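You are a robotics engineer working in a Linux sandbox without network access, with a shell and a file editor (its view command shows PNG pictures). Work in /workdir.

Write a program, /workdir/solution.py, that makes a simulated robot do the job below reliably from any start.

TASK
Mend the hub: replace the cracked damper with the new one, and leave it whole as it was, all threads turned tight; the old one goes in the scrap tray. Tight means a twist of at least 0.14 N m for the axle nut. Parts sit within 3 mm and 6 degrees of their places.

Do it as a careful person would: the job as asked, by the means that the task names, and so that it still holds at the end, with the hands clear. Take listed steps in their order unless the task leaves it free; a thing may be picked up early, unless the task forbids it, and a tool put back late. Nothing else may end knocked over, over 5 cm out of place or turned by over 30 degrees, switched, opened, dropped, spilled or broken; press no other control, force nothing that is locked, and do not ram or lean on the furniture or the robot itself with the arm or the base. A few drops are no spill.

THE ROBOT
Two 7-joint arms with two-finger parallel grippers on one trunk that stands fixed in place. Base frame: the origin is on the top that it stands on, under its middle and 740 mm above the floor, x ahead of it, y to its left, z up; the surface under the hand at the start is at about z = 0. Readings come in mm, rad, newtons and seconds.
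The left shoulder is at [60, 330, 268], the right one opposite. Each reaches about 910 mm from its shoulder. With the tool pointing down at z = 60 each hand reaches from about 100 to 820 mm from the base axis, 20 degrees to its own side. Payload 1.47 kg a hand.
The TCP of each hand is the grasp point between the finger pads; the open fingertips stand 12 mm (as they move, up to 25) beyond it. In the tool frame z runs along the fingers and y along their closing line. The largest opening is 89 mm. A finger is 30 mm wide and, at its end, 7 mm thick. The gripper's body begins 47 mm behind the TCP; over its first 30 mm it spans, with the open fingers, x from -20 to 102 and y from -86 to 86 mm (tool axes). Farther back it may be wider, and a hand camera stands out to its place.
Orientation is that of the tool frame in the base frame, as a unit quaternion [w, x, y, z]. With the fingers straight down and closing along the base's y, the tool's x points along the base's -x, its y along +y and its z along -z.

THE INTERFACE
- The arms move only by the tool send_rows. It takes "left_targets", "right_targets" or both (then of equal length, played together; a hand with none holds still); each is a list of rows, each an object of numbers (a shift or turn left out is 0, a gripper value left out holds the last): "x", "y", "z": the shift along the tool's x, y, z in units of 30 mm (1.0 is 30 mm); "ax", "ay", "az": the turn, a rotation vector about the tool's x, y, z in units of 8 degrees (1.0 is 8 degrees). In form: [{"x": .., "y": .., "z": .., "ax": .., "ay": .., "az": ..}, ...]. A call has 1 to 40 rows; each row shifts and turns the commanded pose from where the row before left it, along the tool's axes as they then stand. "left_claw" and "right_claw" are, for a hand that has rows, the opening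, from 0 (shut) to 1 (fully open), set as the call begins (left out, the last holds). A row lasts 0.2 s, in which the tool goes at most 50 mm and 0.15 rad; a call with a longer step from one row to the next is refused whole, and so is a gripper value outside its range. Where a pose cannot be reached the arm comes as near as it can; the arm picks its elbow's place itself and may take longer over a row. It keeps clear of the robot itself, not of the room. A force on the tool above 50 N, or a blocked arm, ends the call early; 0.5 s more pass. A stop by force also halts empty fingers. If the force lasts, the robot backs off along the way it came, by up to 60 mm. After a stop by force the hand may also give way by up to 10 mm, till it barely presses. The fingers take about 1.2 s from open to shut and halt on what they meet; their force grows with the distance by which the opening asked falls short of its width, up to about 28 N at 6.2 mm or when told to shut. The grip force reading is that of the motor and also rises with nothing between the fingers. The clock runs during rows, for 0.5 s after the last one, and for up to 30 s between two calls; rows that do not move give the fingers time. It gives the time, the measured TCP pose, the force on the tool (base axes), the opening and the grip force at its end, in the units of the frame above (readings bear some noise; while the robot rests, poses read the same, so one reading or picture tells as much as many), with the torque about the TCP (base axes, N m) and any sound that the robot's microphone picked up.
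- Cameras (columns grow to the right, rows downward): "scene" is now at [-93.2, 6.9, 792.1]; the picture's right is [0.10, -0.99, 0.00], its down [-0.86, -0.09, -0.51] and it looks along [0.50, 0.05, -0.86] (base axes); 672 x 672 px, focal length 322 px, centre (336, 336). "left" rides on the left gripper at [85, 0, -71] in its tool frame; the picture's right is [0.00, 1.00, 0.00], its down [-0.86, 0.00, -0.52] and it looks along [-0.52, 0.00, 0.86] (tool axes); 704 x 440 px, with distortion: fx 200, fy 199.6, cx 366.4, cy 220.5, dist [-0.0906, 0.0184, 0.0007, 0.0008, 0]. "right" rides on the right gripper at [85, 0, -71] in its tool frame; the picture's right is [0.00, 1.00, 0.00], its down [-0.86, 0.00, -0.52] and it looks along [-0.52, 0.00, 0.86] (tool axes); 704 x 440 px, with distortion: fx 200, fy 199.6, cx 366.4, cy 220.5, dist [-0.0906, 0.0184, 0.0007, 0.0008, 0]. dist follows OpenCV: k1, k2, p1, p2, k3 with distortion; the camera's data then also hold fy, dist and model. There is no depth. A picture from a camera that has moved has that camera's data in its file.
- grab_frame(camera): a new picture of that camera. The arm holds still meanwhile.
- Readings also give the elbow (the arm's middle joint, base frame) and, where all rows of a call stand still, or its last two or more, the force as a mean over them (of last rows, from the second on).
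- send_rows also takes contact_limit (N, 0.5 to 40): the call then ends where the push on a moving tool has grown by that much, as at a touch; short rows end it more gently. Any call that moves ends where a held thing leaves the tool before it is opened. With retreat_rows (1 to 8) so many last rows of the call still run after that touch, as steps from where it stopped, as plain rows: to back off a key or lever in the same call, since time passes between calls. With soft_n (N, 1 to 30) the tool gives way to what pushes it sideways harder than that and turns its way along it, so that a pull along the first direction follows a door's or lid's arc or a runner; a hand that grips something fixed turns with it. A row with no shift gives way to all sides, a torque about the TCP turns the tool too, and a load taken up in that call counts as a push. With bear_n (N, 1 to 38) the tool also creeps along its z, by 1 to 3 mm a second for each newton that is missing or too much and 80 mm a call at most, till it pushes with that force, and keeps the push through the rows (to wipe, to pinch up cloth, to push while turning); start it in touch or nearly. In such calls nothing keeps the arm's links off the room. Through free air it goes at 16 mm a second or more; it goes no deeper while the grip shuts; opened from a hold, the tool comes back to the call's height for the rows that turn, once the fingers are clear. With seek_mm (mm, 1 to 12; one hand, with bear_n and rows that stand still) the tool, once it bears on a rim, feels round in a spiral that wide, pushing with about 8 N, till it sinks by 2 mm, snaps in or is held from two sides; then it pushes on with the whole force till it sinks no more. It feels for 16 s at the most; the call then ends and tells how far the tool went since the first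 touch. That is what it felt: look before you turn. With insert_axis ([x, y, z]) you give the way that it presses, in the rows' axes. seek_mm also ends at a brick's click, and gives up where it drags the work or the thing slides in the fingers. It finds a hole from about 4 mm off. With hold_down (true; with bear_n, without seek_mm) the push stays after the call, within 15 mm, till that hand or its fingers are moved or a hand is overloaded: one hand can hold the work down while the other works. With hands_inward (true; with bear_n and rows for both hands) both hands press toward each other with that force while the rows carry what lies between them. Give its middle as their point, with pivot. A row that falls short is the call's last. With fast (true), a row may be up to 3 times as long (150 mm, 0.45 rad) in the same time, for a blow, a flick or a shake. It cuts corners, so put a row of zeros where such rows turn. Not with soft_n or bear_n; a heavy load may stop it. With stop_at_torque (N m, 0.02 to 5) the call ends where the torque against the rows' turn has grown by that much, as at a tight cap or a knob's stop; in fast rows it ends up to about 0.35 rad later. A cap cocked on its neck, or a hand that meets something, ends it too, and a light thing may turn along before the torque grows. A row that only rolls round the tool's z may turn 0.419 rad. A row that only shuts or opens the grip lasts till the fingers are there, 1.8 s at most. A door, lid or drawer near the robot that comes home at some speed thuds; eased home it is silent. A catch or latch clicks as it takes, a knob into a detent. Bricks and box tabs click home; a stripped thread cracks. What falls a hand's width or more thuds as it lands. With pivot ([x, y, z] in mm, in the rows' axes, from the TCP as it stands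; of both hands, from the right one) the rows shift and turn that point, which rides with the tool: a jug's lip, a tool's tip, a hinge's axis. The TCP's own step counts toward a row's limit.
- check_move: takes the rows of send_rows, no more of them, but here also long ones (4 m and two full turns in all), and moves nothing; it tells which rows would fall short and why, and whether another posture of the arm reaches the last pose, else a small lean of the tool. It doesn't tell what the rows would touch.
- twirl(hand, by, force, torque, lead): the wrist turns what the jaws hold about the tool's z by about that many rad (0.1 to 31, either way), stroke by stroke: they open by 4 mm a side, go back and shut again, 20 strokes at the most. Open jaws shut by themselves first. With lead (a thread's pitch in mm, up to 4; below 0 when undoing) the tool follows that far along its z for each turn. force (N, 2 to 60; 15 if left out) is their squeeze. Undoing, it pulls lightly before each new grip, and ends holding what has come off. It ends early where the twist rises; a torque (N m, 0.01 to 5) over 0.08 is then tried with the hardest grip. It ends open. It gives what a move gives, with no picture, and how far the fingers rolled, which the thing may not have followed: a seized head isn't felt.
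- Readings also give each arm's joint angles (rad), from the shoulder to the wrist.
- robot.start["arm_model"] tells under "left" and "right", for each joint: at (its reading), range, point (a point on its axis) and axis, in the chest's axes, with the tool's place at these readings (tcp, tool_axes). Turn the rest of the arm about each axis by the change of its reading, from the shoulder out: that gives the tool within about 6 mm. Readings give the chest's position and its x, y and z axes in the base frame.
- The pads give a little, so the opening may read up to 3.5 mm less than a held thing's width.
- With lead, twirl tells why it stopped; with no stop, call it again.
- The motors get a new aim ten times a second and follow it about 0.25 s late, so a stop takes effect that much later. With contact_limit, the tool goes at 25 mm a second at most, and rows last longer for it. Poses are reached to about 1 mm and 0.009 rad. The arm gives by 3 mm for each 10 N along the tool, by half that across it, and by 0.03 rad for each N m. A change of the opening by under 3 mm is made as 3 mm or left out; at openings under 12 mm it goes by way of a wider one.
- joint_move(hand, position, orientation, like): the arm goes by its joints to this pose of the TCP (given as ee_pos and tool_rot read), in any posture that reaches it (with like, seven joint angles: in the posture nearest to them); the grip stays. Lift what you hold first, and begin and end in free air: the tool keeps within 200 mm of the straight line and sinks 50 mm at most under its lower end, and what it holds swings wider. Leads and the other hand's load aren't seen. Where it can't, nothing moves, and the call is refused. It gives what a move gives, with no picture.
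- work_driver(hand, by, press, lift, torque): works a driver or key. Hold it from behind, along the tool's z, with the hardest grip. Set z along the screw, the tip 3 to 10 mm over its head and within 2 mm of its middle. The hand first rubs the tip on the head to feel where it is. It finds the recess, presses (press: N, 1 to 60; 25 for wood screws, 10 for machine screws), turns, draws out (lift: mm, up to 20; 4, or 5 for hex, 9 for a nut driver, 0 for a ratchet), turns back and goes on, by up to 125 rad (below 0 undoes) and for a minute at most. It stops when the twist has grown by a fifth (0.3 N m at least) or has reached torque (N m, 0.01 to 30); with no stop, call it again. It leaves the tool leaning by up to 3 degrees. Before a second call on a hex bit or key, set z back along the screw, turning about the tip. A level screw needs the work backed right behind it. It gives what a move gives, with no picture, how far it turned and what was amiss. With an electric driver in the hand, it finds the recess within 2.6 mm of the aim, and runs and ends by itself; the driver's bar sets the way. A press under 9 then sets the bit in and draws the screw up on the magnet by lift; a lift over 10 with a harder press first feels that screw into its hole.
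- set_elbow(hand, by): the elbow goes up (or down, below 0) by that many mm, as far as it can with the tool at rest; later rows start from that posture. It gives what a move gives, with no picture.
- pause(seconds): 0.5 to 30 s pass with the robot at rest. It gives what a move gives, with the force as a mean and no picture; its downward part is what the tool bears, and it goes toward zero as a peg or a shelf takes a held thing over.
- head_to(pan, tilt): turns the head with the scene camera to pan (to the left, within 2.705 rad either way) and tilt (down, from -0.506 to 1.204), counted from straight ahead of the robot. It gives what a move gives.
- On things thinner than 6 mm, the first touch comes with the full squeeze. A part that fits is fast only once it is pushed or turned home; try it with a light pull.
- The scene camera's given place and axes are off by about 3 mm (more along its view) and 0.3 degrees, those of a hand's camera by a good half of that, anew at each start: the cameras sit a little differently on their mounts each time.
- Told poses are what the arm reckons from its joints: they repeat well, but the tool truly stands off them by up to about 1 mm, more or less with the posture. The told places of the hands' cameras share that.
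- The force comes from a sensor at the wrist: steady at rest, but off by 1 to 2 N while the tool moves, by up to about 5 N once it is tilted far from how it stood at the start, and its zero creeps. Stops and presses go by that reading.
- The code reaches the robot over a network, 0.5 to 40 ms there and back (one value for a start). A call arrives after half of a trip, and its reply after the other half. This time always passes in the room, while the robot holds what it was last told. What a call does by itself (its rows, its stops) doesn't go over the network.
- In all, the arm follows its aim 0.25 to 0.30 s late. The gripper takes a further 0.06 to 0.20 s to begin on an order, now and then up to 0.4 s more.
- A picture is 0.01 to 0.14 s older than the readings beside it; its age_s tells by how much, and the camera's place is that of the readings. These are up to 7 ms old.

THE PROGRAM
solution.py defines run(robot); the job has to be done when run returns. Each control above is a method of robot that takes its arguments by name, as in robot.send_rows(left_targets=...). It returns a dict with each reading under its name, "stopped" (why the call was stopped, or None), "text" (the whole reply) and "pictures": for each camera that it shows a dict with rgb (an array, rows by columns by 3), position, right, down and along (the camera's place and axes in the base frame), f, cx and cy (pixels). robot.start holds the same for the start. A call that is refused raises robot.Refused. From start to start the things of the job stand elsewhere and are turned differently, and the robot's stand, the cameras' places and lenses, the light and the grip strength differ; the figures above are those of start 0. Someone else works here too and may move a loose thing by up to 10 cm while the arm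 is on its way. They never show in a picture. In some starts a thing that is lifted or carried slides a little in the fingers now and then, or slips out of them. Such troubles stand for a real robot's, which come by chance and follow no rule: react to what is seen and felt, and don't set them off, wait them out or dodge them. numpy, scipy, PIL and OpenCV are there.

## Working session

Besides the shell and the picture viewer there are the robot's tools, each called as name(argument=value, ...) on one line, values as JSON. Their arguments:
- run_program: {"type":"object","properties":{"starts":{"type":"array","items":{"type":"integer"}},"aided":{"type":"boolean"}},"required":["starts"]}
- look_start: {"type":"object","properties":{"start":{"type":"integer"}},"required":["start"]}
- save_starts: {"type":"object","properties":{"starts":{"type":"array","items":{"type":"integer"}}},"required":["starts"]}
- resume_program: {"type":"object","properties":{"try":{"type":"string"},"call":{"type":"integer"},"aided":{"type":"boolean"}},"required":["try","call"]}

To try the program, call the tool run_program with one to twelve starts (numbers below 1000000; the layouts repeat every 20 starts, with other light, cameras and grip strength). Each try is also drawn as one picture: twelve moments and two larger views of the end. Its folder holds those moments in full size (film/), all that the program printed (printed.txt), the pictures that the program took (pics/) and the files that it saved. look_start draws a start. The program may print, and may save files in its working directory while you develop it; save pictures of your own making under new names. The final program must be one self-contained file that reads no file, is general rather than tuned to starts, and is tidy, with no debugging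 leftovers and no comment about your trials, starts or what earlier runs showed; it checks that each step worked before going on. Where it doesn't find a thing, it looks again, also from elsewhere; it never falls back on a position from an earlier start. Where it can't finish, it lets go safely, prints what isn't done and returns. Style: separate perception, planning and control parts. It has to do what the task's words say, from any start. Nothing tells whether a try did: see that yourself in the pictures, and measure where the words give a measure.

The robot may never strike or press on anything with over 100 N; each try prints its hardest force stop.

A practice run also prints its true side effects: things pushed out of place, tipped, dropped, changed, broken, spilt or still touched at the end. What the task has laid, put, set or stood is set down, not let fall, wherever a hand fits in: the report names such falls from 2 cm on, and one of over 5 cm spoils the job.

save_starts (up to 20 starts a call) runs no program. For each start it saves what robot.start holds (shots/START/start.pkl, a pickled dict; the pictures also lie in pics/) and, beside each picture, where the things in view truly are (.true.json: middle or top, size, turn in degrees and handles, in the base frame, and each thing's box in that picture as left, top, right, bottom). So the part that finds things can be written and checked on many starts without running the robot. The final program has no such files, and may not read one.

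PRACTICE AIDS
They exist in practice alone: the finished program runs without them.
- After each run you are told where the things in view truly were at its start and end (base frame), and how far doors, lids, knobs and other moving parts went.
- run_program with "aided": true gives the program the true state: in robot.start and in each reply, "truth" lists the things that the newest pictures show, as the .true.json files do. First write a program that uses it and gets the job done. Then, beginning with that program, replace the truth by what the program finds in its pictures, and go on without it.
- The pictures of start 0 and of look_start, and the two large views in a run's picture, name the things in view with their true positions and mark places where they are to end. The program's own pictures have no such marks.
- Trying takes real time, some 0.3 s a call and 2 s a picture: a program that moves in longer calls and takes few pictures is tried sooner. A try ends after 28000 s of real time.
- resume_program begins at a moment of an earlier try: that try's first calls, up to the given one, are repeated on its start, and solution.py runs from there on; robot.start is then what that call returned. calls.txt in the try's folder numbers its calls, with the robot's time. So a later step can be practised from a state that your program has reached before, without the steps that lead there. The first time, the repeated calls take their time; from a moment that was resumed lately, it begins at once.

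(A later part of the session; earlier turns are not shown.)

```bash
cd /workdir && cat src/40_planning.py
```

```text
# ======================================================================================
# Planning
# ======================================================================================

WRIST, WRIST_OFFSET = 250.0, 76.0  # the wrist lies so far behind the TCP, and so far off the tool's axis
UPPER_ARM, FOREARM, ELBOW_RADIUS = 298.0, 351.0, 55.0
LEAST_STRETCH, MOST_STRETCH, MOST_TWIST, MOST_LEAN = 110.0, 635.0, 165.0, 64.0
TURNING_HEIGHT = 250.0            # the hand changes its lean up here, where no two joints of the arm come in line
TOUCH = 1.5                       # fingertips that feel their way down may be planned this far into a surface
EASY = 6.0                        # the cost up to which a plan is taken without looking for another way
PARKING = {NUT: (160, -45), COLLAR: (160, 15), CARRIER: (55, -185)}
SPARE_ROOM = ((140, -130), (150, 60), (130, 150))


class Obstacle:
    """All the room under some points: their level outline, up to the highest of them."""

    def __init__(self, points, passable=True):
        self.sides = ConvexHull(points[:, :2]).equations
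        self.top = float(points[:, 2].max())
        self.passable = passable

    def distances(self, points):
        return (self.sides[:, :2] @ points[:, :2].T + self.sides[:, 2:]).max(axis=0)

    def gap(self, points):
        """The room left by the points. Height counts fourfold, as the hand feels its way down."""
        return float(np.maximum(self.distances(points), 4 * (points[:, 2] - self.top)).min())


def opposite_shoulder(shoulder):
    """The room that the other arm's shoulder claims while that arm rests."""
    return Obstacle(ring(105, 345, centre=(shoulder[0] + 15, math.copysign(45, shoulder[1]) - shoulder[1])))


class Bench:
    """What is known of the bench: where the hub stands, and where each thing was last seen."""

    def __init__(self, hub, shoulders):
        self.board = self.hub = hub
        self.places = {part: self.seat(part) for part in (NUT, WASHER, COLLAR, CARRIER)}
        self.places[REST] = hub @ REST_PLACE
        self.missing = {TRAY: hub @ shift(70, 280), NEW_DAMPER: hub @ shift(20, 170)}
        self.disturbed, self.fallen = set(), set()
        self.dead_ends = []       # (part, pose) where a part seemed to lie, but could not be got at
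        self.full_pockets = list(POCKETS)
        board, table = block(BOARD_X, BOARD_Y, (BOARD_TOP,)), block((-900, 900), (-900, 900), (0,))
        shirt = block((-150, 300), (BOARD_Y[1] + 50, 700), (90,))
        leaflet = [block((BOARD_X[1] + 10 + top / 3, 500), (-570, -20), (top + 90,)) for top in (0, 90, 180)]
        walls = block((450, 900), (-900, 900), (900,)), block((-900, 900), (-900, -570), (900,))
        self.surroundings = [Obstacle(apply(hub, points)) for points in (board, table, shirt, *leaflet)]
        self.surroundings += [Obstacle(apply(hub, points), passable=False) for points in walls]
        self.surroundings += [Obstacle(ring(radius, top, centre=centre), passable=False) for centre, radius, top
                              in [((10, 0), 55, 600), *((shoulder[:2], 80, 330) for shoulder in shoulders)]]

    def seat(self, part):
        return raised(self.hub, part.seat)

    def seats(self, part):
        """The places on the hub that can hold a part."""
        empty = [self.hub @ pocket for pocket in POCKETS if not any(pocket is full for full in self.full_pockets)]
        return empty if part in (OLD_DAMPER, NEW_DAMPER) else [self.seat(part)]

    def on_axle(self, pose):
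        return apart(pose, self.hub) < 5 and CARRIER.seat - 5 < pose[2, 3] < AXLE_TOP and pose[2, 2] > 0

    def in_pocket(self, pose):
        steps = [np.abs(step_between(self.hub @ pocket, pose)) for pocket in POCKETS]
        return any(step[:3].max() < 3.5 and step[3:].max() < 6 for step in steps)

    def in_tray(self, part):
        corners = apply(inverse(self.places[TRAY]) @ self.places[part], part.shape.corners)
        return (np.abs(corners[:, :2]) < TRAY.shape.corners[:, :2].max(axis=0)).all() and corners[:, 2].min() < TRAY_FLOOR + 6

    def seated(self, pose):
        return self.on_axle(pose) or self.in_pocket(pose)

    @property
    def covered(self):
        return CARRIER in self.places and np.abs(step_between(self.seat(CARRIER), self.places[CARRIER])[:3]).max() < 3

    def move_hub(self, hub):
        self.places.update({part: hub @ inverse(self.hub) @ pose for part, pose in self.places.items() if self.seated(pose)})
        self.hub = hub

    def note(self, part, pose):
        self.places[part] = shift(*(self.hub - pose)[:2, 3]) @ pose if self.on_axle(pose) else pose
        self.missing.pop(part, None)

    def last_seen(self, part):
        return self.places.get(part, self.missing.get(part))

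    def lose(self, part, near):
        self.places.pop(part, None)
        self.missing[part] = near

    def disturb(self, part):
        """Notes that a part may now lie in any way."""
        self.lose(part, self.last_seen(part))
        self.disturbed.add(part)

    def landings(self, part, near):
        """Where a part that was lost near a place may lie: level poses, each with its half width and the attitudes."""
        below = shift(*near[:2, 3], BOARD_TOP)
        top = raised(self.hub, CARRIER.seat + SPROCKET_TOP if self.covered else RIM_TOP + 6)
        beside = ((raised(self.hub, BOARD_TOP), 120, part.leanings()) if part is CARRIER
                  else (raised(self.hub, BLOCK_TOP), 90, part.attitudes))
        return [(below, 230, part.attitudes), (below, 110, part.leanings()), beside, (top, 60, part.leanings()),
                (self.seat(part), 45 if part.period == 360 else 10, [LEVEL])]

    def leads(self, part, near, seen):
        """Where to look closely for a lost part: a seat under the place of the loss, then what was seen in the open."""
        exposed = [pose for pose in seen
                   if all(obstacle.gap(part.middle(raised(pose, 15))[None]) > -10 for obstacle in self.surroundings)]
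        return [seat for seat in self.seats(part) if apart(seat, near) < 30] + exposed

    def things(self, without=()):
        """The shape and pose of the hub and of all that lies on and around it."""
        things = [] if HUB in without else [(HUB, self.hub)]
        things += [(NEW_DAMPER.shape, self.hub @ pocket) for pocket in self.full_pockets]
        return things + [(part.shape, pose) for part, pose in self.places.items() if part not in without]

    def obstacles(self, without=()):
        return self.surroundings + [Obstacle(apply(pose, hull.points))
                                    for shape, pose in self.things(without) for hull in shape.hulls]

    def free_spot(self, part, wish, room=25.0):
        """The place on the board nearest to wish (board frame) with that much room round the part."""
        edge = part.radius + 10
        spots = block(*(np.arange(low + edge, high - edge, 5) for low, high in (BOARD_X, BOARD_Y)), (BOARD_TOP,))
        gaps = np.min([obstacle.distances(apply(self.board, spots))
                       for obstacle in self.obstacles([part]) if obstacle.top > BOARD_TOP + 1], axis=0)
        cost = np.linalg.norm(spots[:, :2] - wish, axis=1) + 30 * np.maximum(part.radius + room - gaps, 0)
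        return self.board @ shift(*spots[cost.argmin()])

    def clearance(self, part, pose):
        """How far a part has to rise to come free of a place."""
        if self.on_axle(pose):
            return AXLE_TOP - pose[2, 3]
        return 25.0 if apply(pose, part.shape.corners)[:, 2].min() > BOARD_TOP + 2 else 5.0


def all_round(pose, step=30):
    """The pose turned about the vertical in steps."""
    return [spun(pose, angle) for angle in range(0, 360, step)]


def gap_between(part, first, second):
    """How far a part has moved or turned from one pose to the other, in mm."""
    turned = np.radians(step_between(first, second)[3:]) * (25, 25, min(part.radius, 30) / 2)
    return max(np.linalg.norm(part.middle(first) - part.middle(second)), np.linalg.norm(turned))


def bearing(shoulder, pose):
    return math.degrees(math.atan2(pose[1, 3] - shoulder[1], pose[0, 3] - shoulder[0]))


def arm_stretch(shoulder, tool):
    """How far the end of the forearm lies from the shoulder, across the tool's axis and back along it."""
    x, y, z = (shoulder - tool[:3, 3]) @ tool[:3, :3]
    return max(math.hypot(x, y) - WRIST_OFFSET, 1.0), z + WRIST


def elbow_reach(ahead, above):
    """How far from the shoulder the elbow may swing out when the forearm ends so far ahead of it and above it."""
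    stretch = math.hypot(ahead, above)
    spread = np.clip((UPPER_ARM ** 2 + stretch ** 2 - FOREARM ** 2) / (2 * UPPER_ARM * stretch), -1, 1)
    return max(-UPPER_ARM * math.cos(math.atan2(above, ahead) + math.acos(spread)), 0) + ELBOW_RADIUS


def awkwardness(hand, tool, widths, obstacles):
    """How tight a tool pose is for the arm and among the obstacles; infinite if it cannot be had.

    Poses like one that has failed before count as tighter.
    """
    wrist, lean = backed(tool, WRIST), 180 - tilt(tool)
    reach = float(np.linalg.norm(wrist[:2, 3] - hand.shoulder[:2]))
    ahead, above = arm_stretch(hand.shoulder, tool)
    stretch, twist = math.hypot(ahead, above), abs(wrap(heading(tool) - bearing(hand.shoulder, wrist)))
    lifted = math.hypot(*arm_stretch(hand.shoulder, raised(tool, TURNING_HEIGHT - tool[2, 3])))
    margins = [(MOST_STRETCH - max(stretch, lifted)) / 4, (min(stretch, reach) - LEAST_STRETCH) / 5,
               (MOST_TWIST - twist) / 2, 2 * (MOST_LEAN - lean)]
    if min(margins) <= 0:
        return math.inf
    elbow = hand.shoulder + (0, math.copysign(elbow_reach(ahead, above), hand.shoulder[1]), 150)
    points = np.vstack([elbow, *(apply(tool, hand_points(width)) for width in widths)])
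    for obstacle in [hand.neighbour, *obstacles]:
        margins.append(obstacle.gap(points))
        if margins[-1] <= 0:
            return math.inf
    setbacks = sum(apart(tool, pose) < 50 and np.trace(tool[:3, :3].T @ pose[:3, :3]) > 2.8 for pose in hand.setbacks)
    return float(np.exp(-np.array(margins) / 6).sum()) + twist / 3000 + reach / 5000 + lean / 100 + 3 * setbacks


@dataclass
class Plan:
    """Which hand takes a part with which grip, and a function that lists where the part may go."""
    hand: "Hand"
    grip: Grip
    goals: callable
    cost: float
    handed_on: bool = False       # whether the other hand takes it over on the way


def easiest_goal(hand, grip, tool, held, goals, obstacles):
    """The cost and pose of the easiest goal for a part that is held like this by a hand now at tool."""
    def cost(goal):
        end = raised(goal, TOUCH + grip.slack) @ inverse(held)
        return (awkwardness(hand, end, (grip.width, grip.opening), obstacles)
                + abs(wrap(heading(end) - heading(tool))) / 3000)

    return min(((cost(goal), goal) for goal in goals), key=lambda entry: entry[0])


def plan_carry(hands, grips, start, goals, obstacles):
    """The easiest plan by which to take a part from start to one of the poses that goals() lists, or None."""
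    beginnings = [(grip.drawback + awkwardness(hand, raised(start, TOUCH) @ grip.tool, (grip.width, grip.opening), obstacles),
                   hand, grip) for hand in hands for grip in grips]
    best, poses = Plan(None, None, goals, math.inf), goals()
    for first, hand, grip in sorted(beginnings, key=lambda entry: entry[0]):
        if first < best.cost:
            cost = first + easiest_goal(hand, grip, start @ grip.tool, inverse(grip.tool), poses, obstacles)[0]
            best = min(best, Plan(hand, grip, goals, cost), key=lambda plan: plan.cost)
    return best if best.hand else None


def spare_places(bench, part, *attitudes):
    """A function that lists poses in these attitudes on free parts of the board.

    A part on its side is laid lengthwise on the board, where a hand has room to lean over either end.
    """
    def places():
        spots = [bench.free_spot(part, wish, 50) for wish in SPARE_ROOM]
        return [pose for spot, attitude in product(spots, attitudes) for pose in all_round(spot @ part.resting(attitude))
                if abs(pose[:3, 2] @ bench.board[:3, 0]) < 0.3]

    return places


def plan_turn_over(hands, bench, part):
    """A plan in which one hand takes a part by its underside and the other sets it upright on a free place, or None."""
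    start = bench.places[part]
    plan = plan_carry(hands, part.underside_grips, start, lambda: [start], bench.obstacles([part]))
    return plan and replace(plan, goals=spare_places(bench, part, LEVEL), handed_on=True)


def meeting_pose(hand):
    """The pose, high up before the robot, in which a hand holds out a part sideways to the other hand."""
    outward = math.copysign(1.0, hand.shoulder[1])
    return hand_down(hand.shoulder[0] + 310, 20 * outward, 330, 0) @ turn("x", -90 * outward)


def plan_relay(hands, bench, part):
    """A plan that moves an awkwardly lying part to a free place, or None.

    It is turned as nearly upright as one grip allows. If none can turn it with ease, it goes to where one can.
    """
    start, grips, obstacles = bench.places[part], part.grips + part.spare_grips, bench.obstacles([part])
    rank = np.argmax(part.likeness(start))

    def righting(pose):
        plans = (plan_carry(hands, grips, pose, spare_places(bench, part, attitude), obstacles) for attitude in part.attitudes[:rank])
        return next(filter(None, plans), None)

    def moving():
        places = [pose for pose in spare_places(bench, part, part.attitudes[rank])() if rank == 0 or righting(pose)]
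        return plan_carry(hands, grips, start, lambda: places, obstacles) if places else None

    plan = righting(start)
    if plan and plan.cost < EASY:
        return plan
    return min(filter(None, (plan, moving())), key=lambda plan: plan.cost, default=None)


def plan_drag(hands, bench, part):
    """For a part that is hemmed in: a hand, and the poses between which a corner of its shut fingertips draws it out. Or None."""
    def on_corner(place, lean, flip):
        tool = place @ turn("y", lean) @ hand_down(0, 0, 0, flip)
        points = apply(tool, hand_points(0))
        return shift(*place[:3, 3] - points[points[:, 2].argmin()]) @ tool

    pose, obstacles, strokes = bench.places[part], bench.obstacles([part]), []
    heights = apply(pose, part.shape.corners)[:, 2]
    walls = [obstacle for obstacle in obstacles if obstacle.top > heights.min() + 3]
    for direction in ALL_ROUND:
        way = [upright(*part.middle(pose)[:2], heights.max(), direction) @ shift(x) for x in (0, 15, 30, 45)]
        if all(wall.distances(np.array(way)[1:, :3, 3]).min() > 0.8 * part.radius for wall in walls):
            for lean, flip in product((25, 35, 45), range(45, 360, 90)):
                stroke = [on_corner(place, lean, flip) for place in (way[0], way[-1])]
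                strokes += [(sum(awkwardness(hand, tool, [0], obstacles) for tool in stroke), hand, stroke) for hand in hands]
    cost, hand, stroke = min(strokes, key=lambda entry: entry[0], default=(math.inf, None, None))
    return (hand, *stroke) if cost < math.inf else None


def viewpoint(hands, target, height, back, obstacles):
    """The easiest hand and tool pose that look down on a place, from higher up if need be."""
    views = [(hand, hand_down(*target[:2, 3], height + extra, direction) @ shift(-back - extra), extra)
             for hand in hands for direction in ALL_ROUND for extra in (0, 70, 140)]
    return min(views, key=lambda view: view[2] + awkwardness(view[0], view[1], [FULL_OPENING], obstacles))[:2]


def close_viewpoints(hands, bench, part, pose):
    """A hand, and three tool poses in which its camera has a clear and close view of a part from different sides."""
    middle, obstacles = part.middle(pose), bench.obstacles()
    lowest = apply(pose, part.shape.corners)[:, 2].max() + 40 + part.radius / 2

    def clear(tool):
        return not any(shape.hides(apply(inverse(place) @ tool, CAMERA), apply(inverse(place), [middle + (0, 0, 10)]), 0).any()
                       for shape, place in bench.things() if not bench.on_axle(pose))

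    tools = [(extra / 60, hand_down(*middle[:2], lowest + extra, direction)) for direction in ALL_ROUND for extra in (0, 40, 80, 130, 190)]
    tools = [(cost + 20 * (not clear(tool)), tool) for cost, tool in tools]
    choices = []
    for hand in hands:
        rated, chosen = [(cost + awkwardness(hand, tool, [FULL_OPENING], obstacles), tool) for cost, tool in tools], []
        for _ in range(3):
            chosen.append(min(rated, key=lambda entry: entry[0]))
            rated = [(cost + 4 * max(tool[:2, 0] @ chosen[-1][1][:2, 0] + 0.3, 0) ** 2, tool) for cost, tool in rated]
        choices.append((sum(cost for cost, _ in chosen), hand, [tool for cost, tool in chosen if cost < math.inf]))
    return min(choices, key=lambda entry: entry[0])[1:]


def route(hand, goal, points, obstacles):
    """Legs of tool poses up, across and down to the goal that keep the points (tool frame) over the obstacles.

    The hand turns the way round that keeps its last joint within its range.
    """
    start = hand.aim
    swing = wrap(bearing(hand.shoulder, backed(goal, WRIST)) - bearing(hand.shoulder, backed(start, WRIST)))
    spin = wrap(hand.twist + heading(goal) - heading(start) - swing) - hand.twist + swing
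    leans = [step_between(hand_down(*pose[:3, 3], heading(pose)), pose) for pose in (start, goal)]

    def between(share, height):
        return (hand_down(*(start[:2, 3] + share * (goal[:2, 3] - start[:2, 3])), height, heading(start) + share * spin)
                @ small_move((1 - share) * leans[0] + share * leans[1]))

    swept = np.vstack([apply(between(share, 0.0), points) for share in np.linspace(0, 1, 25)])
    height = max(BOARD_TOP + 25 - swept[:, 2].min(), TURNING_HEIGHT * (np.abs(leans[0] - leans[1]).max() > 15))
    for obstacle in obstacles:
        near = obstacle.distances(swept) < 15
        if obstacle.passable and near.any():
            height = max(height, obstacle.top + 15 - swept[near, 2].min())
    first, last = max(start[2, 3], height), max(goal[2, 3], height)
    shares = np.linspace(0, 1, math.ceil(max(abs(spin) / 150, np.linalg.norm(leans) / 20)) + 2)[1:]
    return [between(0, first)], [between(share, first + share * (last - first)) for share in shares], [goal]
```

```bash
cd /workdir && cat src/50_control.py
```

```text
# ======================================================================================
# Control
# ======================================================================================

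HOVER = 45.0
OUT_OF_REACH = "out of reach"


class Mishap(Exception):
    """A step went wrong in a way that another try may put right."""


class Unreachable(Mishap):
    """An arm has stopped short of a pose that it cannot take."""


class Slip(Mishap):
    """A part has left the fingers."""

    def __init__(self, part, pose):
        super().__init__(f"the {part.name} slipped out of the fingers")
        self.part, self.pose = part, pose


class Stuck(Exception):
    """The job cannot go on."""


class Link:
    """The robot, with its newest readings."""

    def __init__(self, robot):
        self.robot = robot
        self.readings = dict(robot.start)

    def call(self, control, **arguments):
        """Runs a control, and returns why it stopped or None."""
        try:
            self.readings.update(getattr(self.robot, control)(**arguments))
        except self.robot.Refused as refusal:
            raise Mishap(f"the robot refused a call: {refusal}") from refusal
        return self.readings["stopped"] or (OUT_OF_REACH if OUT_OF_REACH in self.readings["text"] else None)


@dataclass
class Load:
    """A part in the fingers, with its pose in the tool frame."""
    part: Part
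    grip: Grip
    pose: np.ndarray


def rows_between(start, goal, pace):
    """The rows of a straight move in steps of at most pace."""
    way, rotation = np.split(step_between(start, goal), 2)
    count = math.ceil(max(np.linalg.norm(way) / pace, np.linalg.norm(rotation) / 8.0) - 1e-3)
    steps = [small_move([0, 0, 0, *rotation * k / count])[:3, :3].T @ way / count for k in range(count)]
    return [dict(zip(("x", "y", "z", "ax", "ay", "az"), np.r_[step / 30.0, rotation / count / 8.0].tolist()))
            for step in steps]


class Hand:
    """One arm with its gripper and camera."""

    def __init__(self, link, side):
        self.link, self.side = link, side
        model = link.readings["arm_model"][side]
        self.shoulder = np.add(model["point"][0], link.readings["chest position"])
        self.neighbour = opposite_shoulder(self.shoulder)
        self.roll_sense = -np.sign(np.dot(model["axis"][6], model["tool_axes"][2]))
        self.bias, self.mount, self.cast = np.eye(4), np.eye(4), np.zeros(2)
        self.load, self.setbacks = None, []
        self.aim = self.pose

    def reading(self, name):
        return np.array(self.link.readings[f"{self.side}_{name}"], float)

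    @property
    def pose(self):
        pose = shift(*self.reading("ee_pos"))
        pose[:3, :3] = Rotation.from_quat(np.roll(self.reading("tool_rot"), -1)).as_matrix()
        return self.bias @ pose

    @property
    def width(self):
        return float(self.reading("gripper_width"))

    @property
    def twist(self):
        """How far the last joint has turned the hand to the left, seen from above."""
        return self.roll_sense * math.degrees(self.reading("joint angles")[6])

    @property
    def rest_pose(self):
        outward = np.sign(self.shoulder[1])
        return hand_down(self.shoulder[0] + 250, self.shoulder[1] + 130 * outward, 330, 0)

    def correct(self, bias, mount, cast):
        self.aim = bias @ inverse(self.bias) @ self.aim
        self.bias, self.mount, self.cast = bias, mount, cast

    def look(self):
        picture = self.link.robot.grab_frame(camera=self.side)["pictures"][self.side]
        return View(picture, self.bias, self.mount, [(hand_shape(self.width), self.pose)], self.cast)

    def send(self, rows, opening=None, **options):
        if opening is not None:
            options[f"{self.side}_claw"] = min(opening / FULL_OPENING, 1.0)
        stopped = self.link.call("send_rows", **{f"{self.side}_targets": rows}, **options)
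        if self.load and (self.width < 0.7 * self.load.grip.width or "left the tool" in (stopped or "")):
            load, self.load, self.aim = self.load, None, self.pose
            self.set_opening(load.grip.opening)
            raise Slip(load.part, self.pose @ load.pose)
        return stopped

    def move(self, *legs, pace=45.0, opening=None, **options):
        """Goes through each leg's poses, with a halt after each leg. With a contact limit a touch may end the move."""
        rows, goal = [], self.aim
        for leg in legs:
            before = len(rows)
            for pose in leg if isinstance(leg, list) else [leg]:
                rows, goal = rows + rows_between(goal, pose, pace), pose
            rows += [{}] * (len(rows) > before)
        rows, stopped = rows[:-1] or [{}], None
        while rows and not stopped:
            rows, stopped = rows[40:], self.send(rows[:40], opening, **options)
        error, feeling = step_between(goal, self.pose), "contact_limit" in options
        arrived = not stopped and (feeling or np.abs(error).max() < 6)
        self.aim = goal @ small_move(0.25 * error) if arrived else self.pose
        if stopped == OUT_OF_REACH or not (arrived or feeling):
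            self.setbacks.append(goal)
            trouble = Unreachable if stopped == OUT_OF_REACH else Mishap
            raise trouble(f"the {self.side} hand did not get to its goal: {stopped or 'it fell short'}")

    def set_opening(self, opening):
        self.send([{}], opening)

    def let_go(self, opening):
        """Opens the fingers and draws them back."""
        self.load = None
        self.set_opening(opening)
        self.move(backed(self.aim, HOVER), pace=15)

    def raise_elbow(self, beyond=120):
        """Brings an elbow that has swung so far outward back up, clear of the room."""
        if abs(self.reading("elbow")[1]) > abs(self.shoulder[1]) + beyond:
            self.link.call("set_elbow", hand=self.side, by=200)
            self.aim = self.pose

    def unwind(self):
        """If shoulder or wrist have twisted far round, takes the plainest posture again.

        It begins high up, where the upper arm stands upright and the shoulder can turn under it.
        """
        if np.abs(self.reading("joint angles")[[2, 4]]).max() > (2.3 if self.load else 1.5):
            with suppress(Unreachable):
                self.move(raised(self.aim, max(380 - self.aim[2, 3], 0)))
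            if self.pose[2, 3] > TURNING_HEIGHT:
                place = self.shoulder + (380, -math.copysign(280, self.shoulder[1]), 130)
                with suppress(Unreachable):
                    self.move(shift(*place - self.aim[:3, 3]) @ self.aim)
                with suppress(Mishap):
                    self.link.call("joint_move", hand=self.side, position=(self.shoulder + (300, 0, 130)).tolist(),
                                   orientation=[0, 1, 0, 0], like=[0, -0.6, 0, 2.1, 0, 1.6, 0])
                self.aim = self.pose

    def seek(self, force, width):
        """Presses the held part on, feeling round for its fit. Returns how far it sank."""
        height = self.pose[2, 3]
        self.send([{}] * 3, bear_n=force, seek_mm=width)
        self.aim = self.pose
        return height - self.pose[2, 3]

    def twirl(self, by, torque):
        stopped = self.link.call("twirl", hand=self.side, by=by, force=30, torque=torque,
                                 lead=math.copysign(THREAD_PITCH, by))
        self.aim = self.pose
        return stopped or ""
```

```bash
cd /workdir && cat src/60_job.py
```

```text
LOOKOUT = 225.0
TIGHT_TORQUE = 0.25
NUDGES = [upright(x, y, 0, angle) for x, y, angle
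          in ((0, 0, 0), (1, 0, 0), (-1.5, 0, 1.5), (0, 0, -1.5), (1, 1, 3), (0, -1, -3))]


class Worker:
    """Finds parts, takes them and puts them down. Each skill checks its result, and raises Mishap where it failed."""

    def __init__(self, robot):
        link = Link(robot)
        self.hands = [Hand(link, side) for side in ("right", "left")]
        self.bench = None

    def attempt(self, action, tries=10):
        """Runs an action till it goes well. After a mishap the hands are emptied and the hub is looked at again."""
        for count in range(tries):
            try:
                if count and self.bench:
                    self.set_down()
                    self.see_hub(self.look_down(self.bench.hub, back=85))
                return action()
            except Mishap as mishap:
                print(f"Mishap: {mishap}.")
                if isinstance(mishap, Slip):
                    self.bench.lose(mishap.part, mishap.pose)
                    self.bench.fallen.add(mishap.part)
        raise Stuck("too many mishaps")

    # ---- moving about

    def travel(self, hand, goal, opening=None):
        """Takes a hand to a pose, after the other hand has made room."""
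        for other in self.hands:
            if other is not hand and not alike(other.pose, other.rest_pose, 20):
                self.fly(other, other.rest_pose)
        self.fly(hand, goal, opening)

    def fly(self, hand, goal, opening=None):
        """Takes a hand to a pose, over all that is in the way."""
        hand.raise_elbow()
        hand.unwind()
        points = np.vstack([hand_points(width) for width in (hand.width, hand.width if opening is None else opening)])
        if hand.load:
            points, opening = np.vstack([points, apply(hand.load.pose, hand.load.part.shape.corners[::3])]), None
        obstacles = self.bench.obstacles() if self.bench else []
        hand.move(*route(hand, goal, points, obstacles), pace=32.0 if hand.load else 45.0, opening=opening)

    def withdraw(self):
        self.set_down()
        for hand in sorted(self.hands, key=lambda hand: -apart(hand.pose, hand.rest_pose)):
            self.fly(hand, hand.rest_pose)

    # ---- looking

    def look_from(self, hand, tool):
        """A view from a tool pose, or from as near to it as the arm gets."""
        with suppress(Unreachable):
            self.travel(hand, tool, FULL_OPENING)
        return hand.look()

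    def survey(self):
        """Finds the hub, and learns from views all round it how each camera sits on its hand and tints what it sees."""
        carrier = self.find_sprocket()
        shoulders = [hand.shoulder for hand in self.hands]
        self.bench = Bench(raised(carrier, -carrier[2, 3]), shoulders)
        for hand in reversed(self.hands):
            facing = bearing(hand.shoulder, carrier)
            views = [self.look_from(hand, hand_down(*carrier[:2, 3], height, facing + turned) @ shift(-back))
                     for turned, back, height in ((0, 0, 300), (110, 0, 215), (0, 85, 215), (-110, 0, 215), (0, 0, 215))]
            screens = self.bench.things([CARRIER])
            mount, seen = calibrate(views, carrier, screens)
            if min(match(view, CARRIER.shape, seen, screens) for view in views) < FAIR_MATCH:
                raise Mishap(f"the {hand.side} camera does not show the sprocket clearly")
            if hand is self.hands[-1]:
                carrier = upright(*seen[:2, 3], CARRIER.seat, heading(seen))
                self.bench = Bench(raised(carrier, -CARRIER.seat), shoulders)
            hand.correct(shift(*(carrier - seen)[:3, 3]), mount,
                         np.median([tint(view, CARRIER.shape, seen, screens) + view.cast for view in views], axis=0))

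    def find_sprocket(self):
        right, left = self.hands
        for hand, y in ((right, None), (left, None), (right, -130), (right, -330), (left, 100), (left, 300)):
            view = hand.look() if y is None else self.look_from(hand, hand_down(300, y, 340, bearing(hand.shoulder, shift(300, y))))
            pose = find(view, CARRIER, shift(330, hand.pose[1, 3] / 2, CARRIER.seat), 330)
            if pose is not None:
                return upright(*pose[:3, 3], wrap(heading(pose), 90))
        raise Stuck("the hub is not to be seen")

    def look_down(self, target, back=40.0):
        """A view of a place from high above it. A hand with a load keeps the field to itself."""
        loaded = [hand for hand in self.hands if hand.load]
        return self.look_from(*viewpoint(loaded or self.hands, target, LOOKOUT + 40 * len(loaded), back, self.bench.obstacles()))

    def see_hub(self, view, screens=()):
        """Notes where the hub stands, if the view shows it well."""
        bench = self.bench
        hub = hub_pose(view, bench.hub, bench.covered, [*bench.things([HUB, CARRIER] if bench.covered else [HUB]), *screens])
        if hub is not None:
            bench.move_hub(hub)

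    def find_missing(self, *parts):
        for part in parts:
            if part in self.bench.missing:
                self.search(part)

    def search(self, part):
        """Looks for a missing part from above, first where it was and then all over the board."""
        bench, near = self.bench, self.bench.missing[part]
        inspected = [pose for thing, pose in bench.dead_ends if thing is part]
        spots = [bench.board @ shift(x, y) for x in (-30, 170) for y in (-310, -110, 110, 310)]
        for spot in [near, *sorted(spots, key=lambda spot: apart(spot, near))]:
            view = self.look_down(spot, back=-30 if part in bench.disturbed else 40)
            if part in bench.disturbed:
                seen = suspects(view, part, bench.landings(part, spot), bench.things())
                pose = self.follow_up(part, bench.leads(part, spot, seen), inspected)
            else:
                pose = find(view, part, shift(*spot[:2, 3], BOARD_TOP), 220, bench.things(), count=10)
            if pose is not None:
                return bench.note(part, pose)
        if part in bench.disturbed or not part.grips:
            raise Stuck(f"the {part.name} is not to be seen")
        bench.disturbed.add(part)
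        self.search(part)

    def follow_up(self, part, leads, inspected):
        """Inspects the first few leads, and no place more than twice. Returns the part's pose or None."""
        for _ in range(3):
            leads = [lead for lead in leads if sum(apart(other, lead) < 20 for other in inspected) < 2]
            if not leads:
                break
            inspected.append(leads[0])
            pose = self.inspect(part, leads[0])
            if pose is not None:
                return part.plainest(pose)
            leads = [lead for lead in leads if apart(lead, leads[0]) > 20]
        return None

    def inspect(self, part, lead):
        """The pose of a part near a lead, from close views on three sides, or None."""
        bench, views = self.bench, []
        hand, tools = close_viewpoints(self.hands, bench, part, lead)
        for tool in tools:
            with suppress(Unreachable):
                self.travel(hand, tool, FULL_OPENING)
                views.append(hand.look())
        if len(views) < 2:
            return None
        pose = locate(views, part, lead, bench.things())
        if pose is None and any(alike(lead, seat, 1) for seat in bench.seats(part)):
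            seen = [confirm(view, part, lead, bench.things()) for view in views]
            return seen[0] if all(pose is not None for pose in seen) else None
        return pose

    def see_again(self, view, part, screens=()):
        """Notes where a part now is. Returns how far that is from its last place: infinite if it is missing."""
        bench = self.bench
        seated = bench.seated(bench.places[part])
        if seated:
            self.see_hub(view, screens)
        expected, screens = bench.places[part], [*bench.things([part]), *screens]
        pose = confirm(view, part, expected, screens) if seated else find(view, part, expected, 30, screens, count=4)
        if pose is None:
            bench.lose(part, expected)
            return math.inf
        pose = part.nearest(pose, expected)
        bench.note(part, pose)
        return gap_between(part, expected, pose)

    # ---- taking

    def bring(self, part, goals, host=None):
        """Takes a part from wherever it is to one of the poses that goals() lists, on or in host."""
        for _ in range(6):
            plan = self.approach(part, goals)
            self.take(part, plan)
            if plan.goals is goals:
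                return self.put(plan.hand, goals, host)
            self.put(self.hand_on(plan.hand) if plan.handed_on else plan.hand, plan.goals)
        raise Stuck(f"the {part.name} cannot be set upright")

    def approach(self, part, goals):
        """Brings a hand close over a part that lies still, ready to take it. Returns the plan."""
        bench = self.bench
        for _ in range(8):
            self.find_missing(part)
            plan = (plan_carry(self.hands, part.grips, bench.places[part], goals, bench.obstacles([part]))
                    or plan_turn_over(self.hands, bench, part) or plan_relay(self.hands, bench, part))
            if plan is None:
                self.drag_out(part)
                continue
            hand = plan.hand
            self.travel(hand, backed(bench.places[part] @ plan.grip.tool, HOVER), plan.grip.opening)
            if self.see_again(hand.look(), part) < 8:
                hand.move(backed(bench.places[part] @ plan.grip.tool, HOVER - 8))
                if self.see_again(hand.look(), part) < 1.5:
                    return plan
        raise Mishap(f"the {part.name} does not stay in its place")

    def drag_out(self, part):
        """Draws a part into the open, with a corner of the shut fingertips set in its bore or on its top."""
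        plan = plan_drag(self.hands, self.bench, part)
        if plan is None:
            self.bench.dead_ends.append((part, self.bench.places[part]))
            self.bench.disturb(part)
            raise Mishap(f"there is no room to take the {part.name}")
        hand, start, end = plan
        self.travel(hand, backed(start, HOVER), 0)
        self.bench.disturb(part)
        hand.move(raised(start, 8))
        hand.move(raised(start, -8), pace=2, contact_limit=3)
        hand.move(shift(*(end - start)[:3, 3]) @ hand.aim, pace=4, contact_limit=15)
        hand.move(backed(hand.aim, HOVER))

    def shun(self, tool):
        """Notes that a grip has failed in this pose, whichever hand tries it and whichever way round."""
        for hand in self.hands:
            hand.setbacks += [tool, tool @ turn("z", 180)]

    def reach_down(self, part, plan):
        """Brings the open fingers round the part. From here on it counts as disturbed, till it is seen at rest again."""
        hand, tool = plan.hand, self.bench.places[part] @ plan.grip.tool
        self.bench.disturb(part)
        hand.move(backed(tool, -plan.grip.feel), pace=5, contact_limit=6)
        if np.linalg.norm(step_between(tool, hand.pose)[:3]) > 2.5:
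            self.shun(tool)
            hand.move(backed(tool, HOVER))
            raise Mishap(f"the fingers met something on the way down to the {part.name}")

    def take(self, part, plan):
        hand, grip, start = plan.hand, plan.grip, self.bench.places[part]
        self.reach_down(part, plan)
        if part is NUT and self.bench.on_axle(start):
            self.unscrew(hand)
            held = inverse(grip.tool)
        else:
            hand.set_opening(0)
            held = inverse(hand.pose) @ start
            held[1, 3] = inverse(grip.tool)[1, 3]
        if not -4 < hand.width - grip.width < 6:
            self.shun(hand.pose)
            hand.let_go(grip.opening)
            raise Mishap(f"the fingers did not close well on the {part.name}")
        hand.load = Load(part, grip, held)
        hand.move(raised(hand.aim, self.bench.clearance(part, start) + 12), pace=8)

    def hand_on(self, giver):
        """Holds a part out sideways, where the other hand takes it from the opposite end. Returns that hand."""
        taker, load = next(hand for hand in self.hands if hand is not giver), giver.load
        self.travel(giver, meeting_pose(giver))
        part, pose = load.part, giver.pose @ load.pose
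        grip = max(part.grips, key=lambda grip: (pose @ grip.tool)[0, 0])
        taker.raise_elbow(beyond=0)
        self.fly(taker, backed(pose @ grip.tool, 2 * HOVER), grip.opening)
        for distance in (HOVER, 0):
            view = taker.look()
            pose = best_of([view], part, [settle([view], part, pose, (), spread=(3,) * 6)], (), GOOD_MATCH)
            if pose is None:
                raise Mishap(f"the {part.name} does not hang in the fingers as it was taken")
            taker.move(backed(pose @ grip.tool, distance), pace=5, contact_limit=6)
        taker.set_opening(0)
        if abs(taker.width - grip.width) > 4:
            taker.let_go(grip.opening)
            raise Mishap(f"the {taker.side} hand did not get hold of the {part.name}")
        taker.load = Load(part, grip, inverse(taker.pose) @ pose)
        giver.let_go(load.grip.opening)
        giver.move(giver.rest_pose)
        return taker

    # ---- putting

    def put(self, hand, goals, host=None):
        """Sets the held part down at one of the poses that goals() lists. Unless it may have toppled, looks that it is there."""
        bench, part, grip = self.bench, hand.load.part, hand.load.grip
        for nudge in NUDGES:
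            goal = self.line_up(hand, goals, host)
            if self.lower(hand, goal @ nudge):
                break
        else:
            raise Mishap(f"the {part.name} does not go into its place")
        bench.lose(part, goal)
        hand.let_go(grip.opening)
        if not grip.slack:
            bench.note(part, goal)
            if self.see_again(hand.look(), part) > 10:
                bench.disturb(part)
                raise Mishap(f"the {part.name} does not lie as it was put")
            bench.disturbed.discard(part)

    def set_down(self):
        """Lays what the hands hold on a free place, just as it hangs or in one of its attitudes."""
        for hand in self.hands:
            if hand.load:
                load = hand.load
                load.grip, hanging = replace(load.grip, slack=SLACK), hand.pose @ load.pose
                self.put(hand, spare_places(self.bench, load.part, shift(*-hanging[:3, 3]) @ hanging, *load.part.attitudes))

    def line_up(self, hand, goals, host):
        """Brings the held part over its easiest goal, and looks at both again. Returns the goal."""
        bench, load = self.bench, hand.load
        for _ in range(5):
            self.find_missing(host)
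            cost, goal = easiest_goal(hand, load.grip, hand.pose, load.pose, goals(), bench.obstacles())
            if cost == math.inf:
                raise Mishap(f"the {load.part.name} cannot be put down as it is held")
            self.travel(hand, raised(goal, bench.clearance(load.part, goal) + 16 + load.grip.slack) @ inverse(load.pose))
            if load.grip.slack and host is None:
                return goal
            view = hand.look()
            held = held_pose(view, load.part, hand.pose, load.pose, bench.things())
            load.pose = load.pose if held is None else held
            screens = [(load.part.shape, hand.pose @ load.pose)]
            if bench.seated(goal):
                self.see_hub(view, screens)
            if host is None or self.see_again(view, host, screens) < 5:
                return min(goals(), key=lambda pose: np.linalg.norm(step_between(goal, pose)))
        raise Mishap(f"the {host.name} does not stay in its place")

    def lower(self, hand, goal):
        """Lowers the held part till it touches. Returns whether it is home; if not, it is lifted again."""
        bench, load = self.bench, hand.load
        tool = goal @ inverse(load.pose)
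        clear = raised(tool, bench.clearance(load.part, goal) + 6 + load.grip.slack)
        hand.move(clear)
        hand.move(raised(tool, -11), pace=3, contact_limit=load.part.weight + 4)
        while bench.seated(goal) and hand.pose[2, 3] > tool[2, 3] + 2:
            if (hand.seek(8, 3) if bench.on_axle(goal) else hand.seek(4, 2)) < 1.5:
                break
        if hand.pose[2, 3] < tool[2, 3] + (4 if bench.seated(goal) else 10 + load.grip.slack):
            return True
        hand.move(raised(hand.aim, clear[2, 3] + 10 - hand.aim[2, 3]), pace=8)
        return False

    # ---- the nut

    def square_up(self, hand):
        """With open fingers: back onto the axle's line, and round by whole flats to give the wrist room."""
        hand.set_opening(NUT.grips[0].opening)
        hand.move([hand_down(*self.bench.hub[:2, 3], hand.pose[2, 3], heading(hand.pose) - share * 60 * round(hand.twist / 60))
                   for share in (0.5, 1.0)])

    def unscrew(self, hand):
        for _ in range(8):
            if "come off" in hand.twirl(-12.0, 1.0):
                return
            self.square_up(hand)
        hand.let_go(NUT.grips[0].opening)
        raise Mishap("the nut does not come off")

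    def screw_down(self, hand):
        """Turns the nut on. Returns whether its twist rose to the tight torque."""
        for _ in range(5):
            if "torque asked" in hand.twirl(14.0, TIGHT_TORQUE):
                return True
            self.square_up(hand)
        return False

    def nut_is_down(self, hand):
        """Shuts the fingers a little above the place of the nut's flange. They find its flats only if it is on its seat."""
        flats = NUT.grips[0]
        hand.move(raised(hand.aim, NUT.seat + flats.tool[2, 3] + 2 - hand.aim[2, 3]))
        hand.set_opening(0)
        return abs(hand.width - flats.width) < 2.5


class Repair(Worker):
    """The steps of the job. Each may be begun again after a mishap."""

    def __init__(self, robot):
        super().__init__(robot)
        self.pocket = None

    def steps(self):
        return [("find the hub", self.survey),
                ("find the new damper and the tray", partial(self.find_missing, NEW_DAMPER, TRAY)),
                *((f"take off the {part.name}", partial(self.park, part)) for part in (NUT, WASHER, COLLAR, CARRIER)),
                ("find the cracked damper", self.find_cracked),
                ("put the cracked damper in the tray", self.scrap),
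                ("fit the new damper", self.fit_damper),
                *((f"refit the {part.name}", partial(self.refit, part)) for part in (CARRIER, COLLAR, WASHER)),
                ("refit and tighten the axle nut", self.tighten),
                ("check that the cracked damper is still in the tray", self.check_tray)]

    def park(self, part):
        bench = self.bench
        if part is WASHER:
            self.bring(part, lambda: all_round(raised(bench.places[REST], REST.height)), host=REST)
        else:
            self.bring(part, lambda: all_round(bench.free_spot(part, PARKING[part]), 360 if part is CARRIER else 30))

    def find_cracked(self):
        bench = self.bench
        for back in (85, 40, 120):
            view = self.look_down(bench.hub, back)
            self.see_hub(view)
            self.pocket = cracked_pocket(view, bench.hub)
            if self.pocket is not None:
                bench.full_pockets = [pocket for pocket in POCKETS if pocket is not self.pocket]
                return bench.note(OLD_DAMPER, bench.hub @ self.pocket)
        raise Stuck("no damper looks cracked")

    def scrap(self):
        """Lays the cracked damper in the tray. If it has fallen in, it is taken up and laid down properly."""
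        bench = self.bench

        def goals():
            return [bench.places[TRAY] @ upright(0, 0, TRAY_FLOOR, angle) @ OLD_DAMPER.resting(attitude)
                    for attitude in OLD_DAMPER.attitudes for angle in range(0, 360, 90)]

        for _ in range(4):
            self.find_missing(NEW_DAMPER, TRAY, OLD_DAMPER)
            if bench.in_tray(OLD_DAMPER) and OLD_DAMPER not in bench.fallen:
                return
            bench.fallen.discard(OLD_DAMPER)
            self.bring(OLD_DAMPER, goals, host=TRAY)
        raise Stuck("the cracked damper does not stay in the tray")

    def fit_damper(self):
        self.bring(NEW_DAMPER, lambda: [self.bench.hub @ self.pocket])

    def refit(self, part):
        self.bring(part, lambda: all_round(self.bench.seat(part), 90 if part is CARRIER else 30))

    def tighten(self):
        bench = self.bench
        self.bring(NUT, lambda: all_round(raised(bench.hub, THREAD_START)))
        plan = self.approach(NUT, lambda: [bench.places[NUT]])
        hand = plan.hand
        self.reach_down(NUT, plan)
        tight = self.screw_down(hand) and self.nut_is_down(hand)
        hand.let_go(plan.grip.opening)
        bench.note(NUT, bench.seat(NUT))
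        if not tight or self.see_again(hand.look(), NUT) == math.inf:
            bench.disturb(NUT)
            raise Mishap("the nut has not come tight on its seat")

    def check_tray(self):
        bench = self.bench
        view = self.look_down(bench.last_seen(TRAY))
        for part in (TRAY, OLD_DAMPER):
            if part in bench.places:
                self.see_again(view, part)
        self.scrap()


def run(robot):
    repair = Repair(robot)
    steps = [*repair.steps(), ("take the hands away", repair.withdraw)]
    try:
        while steps:
            repair.attempt(steps[0][1])
            steps.pop(0)
    except Stuck as trouble:
        print(f"Stopped: {trouble}. Not done: {'; '.join(name for name, _ in steps)}.")
        with suppress(Stuck):
            repair.attempt(repair.withdraw, tries=3)
```

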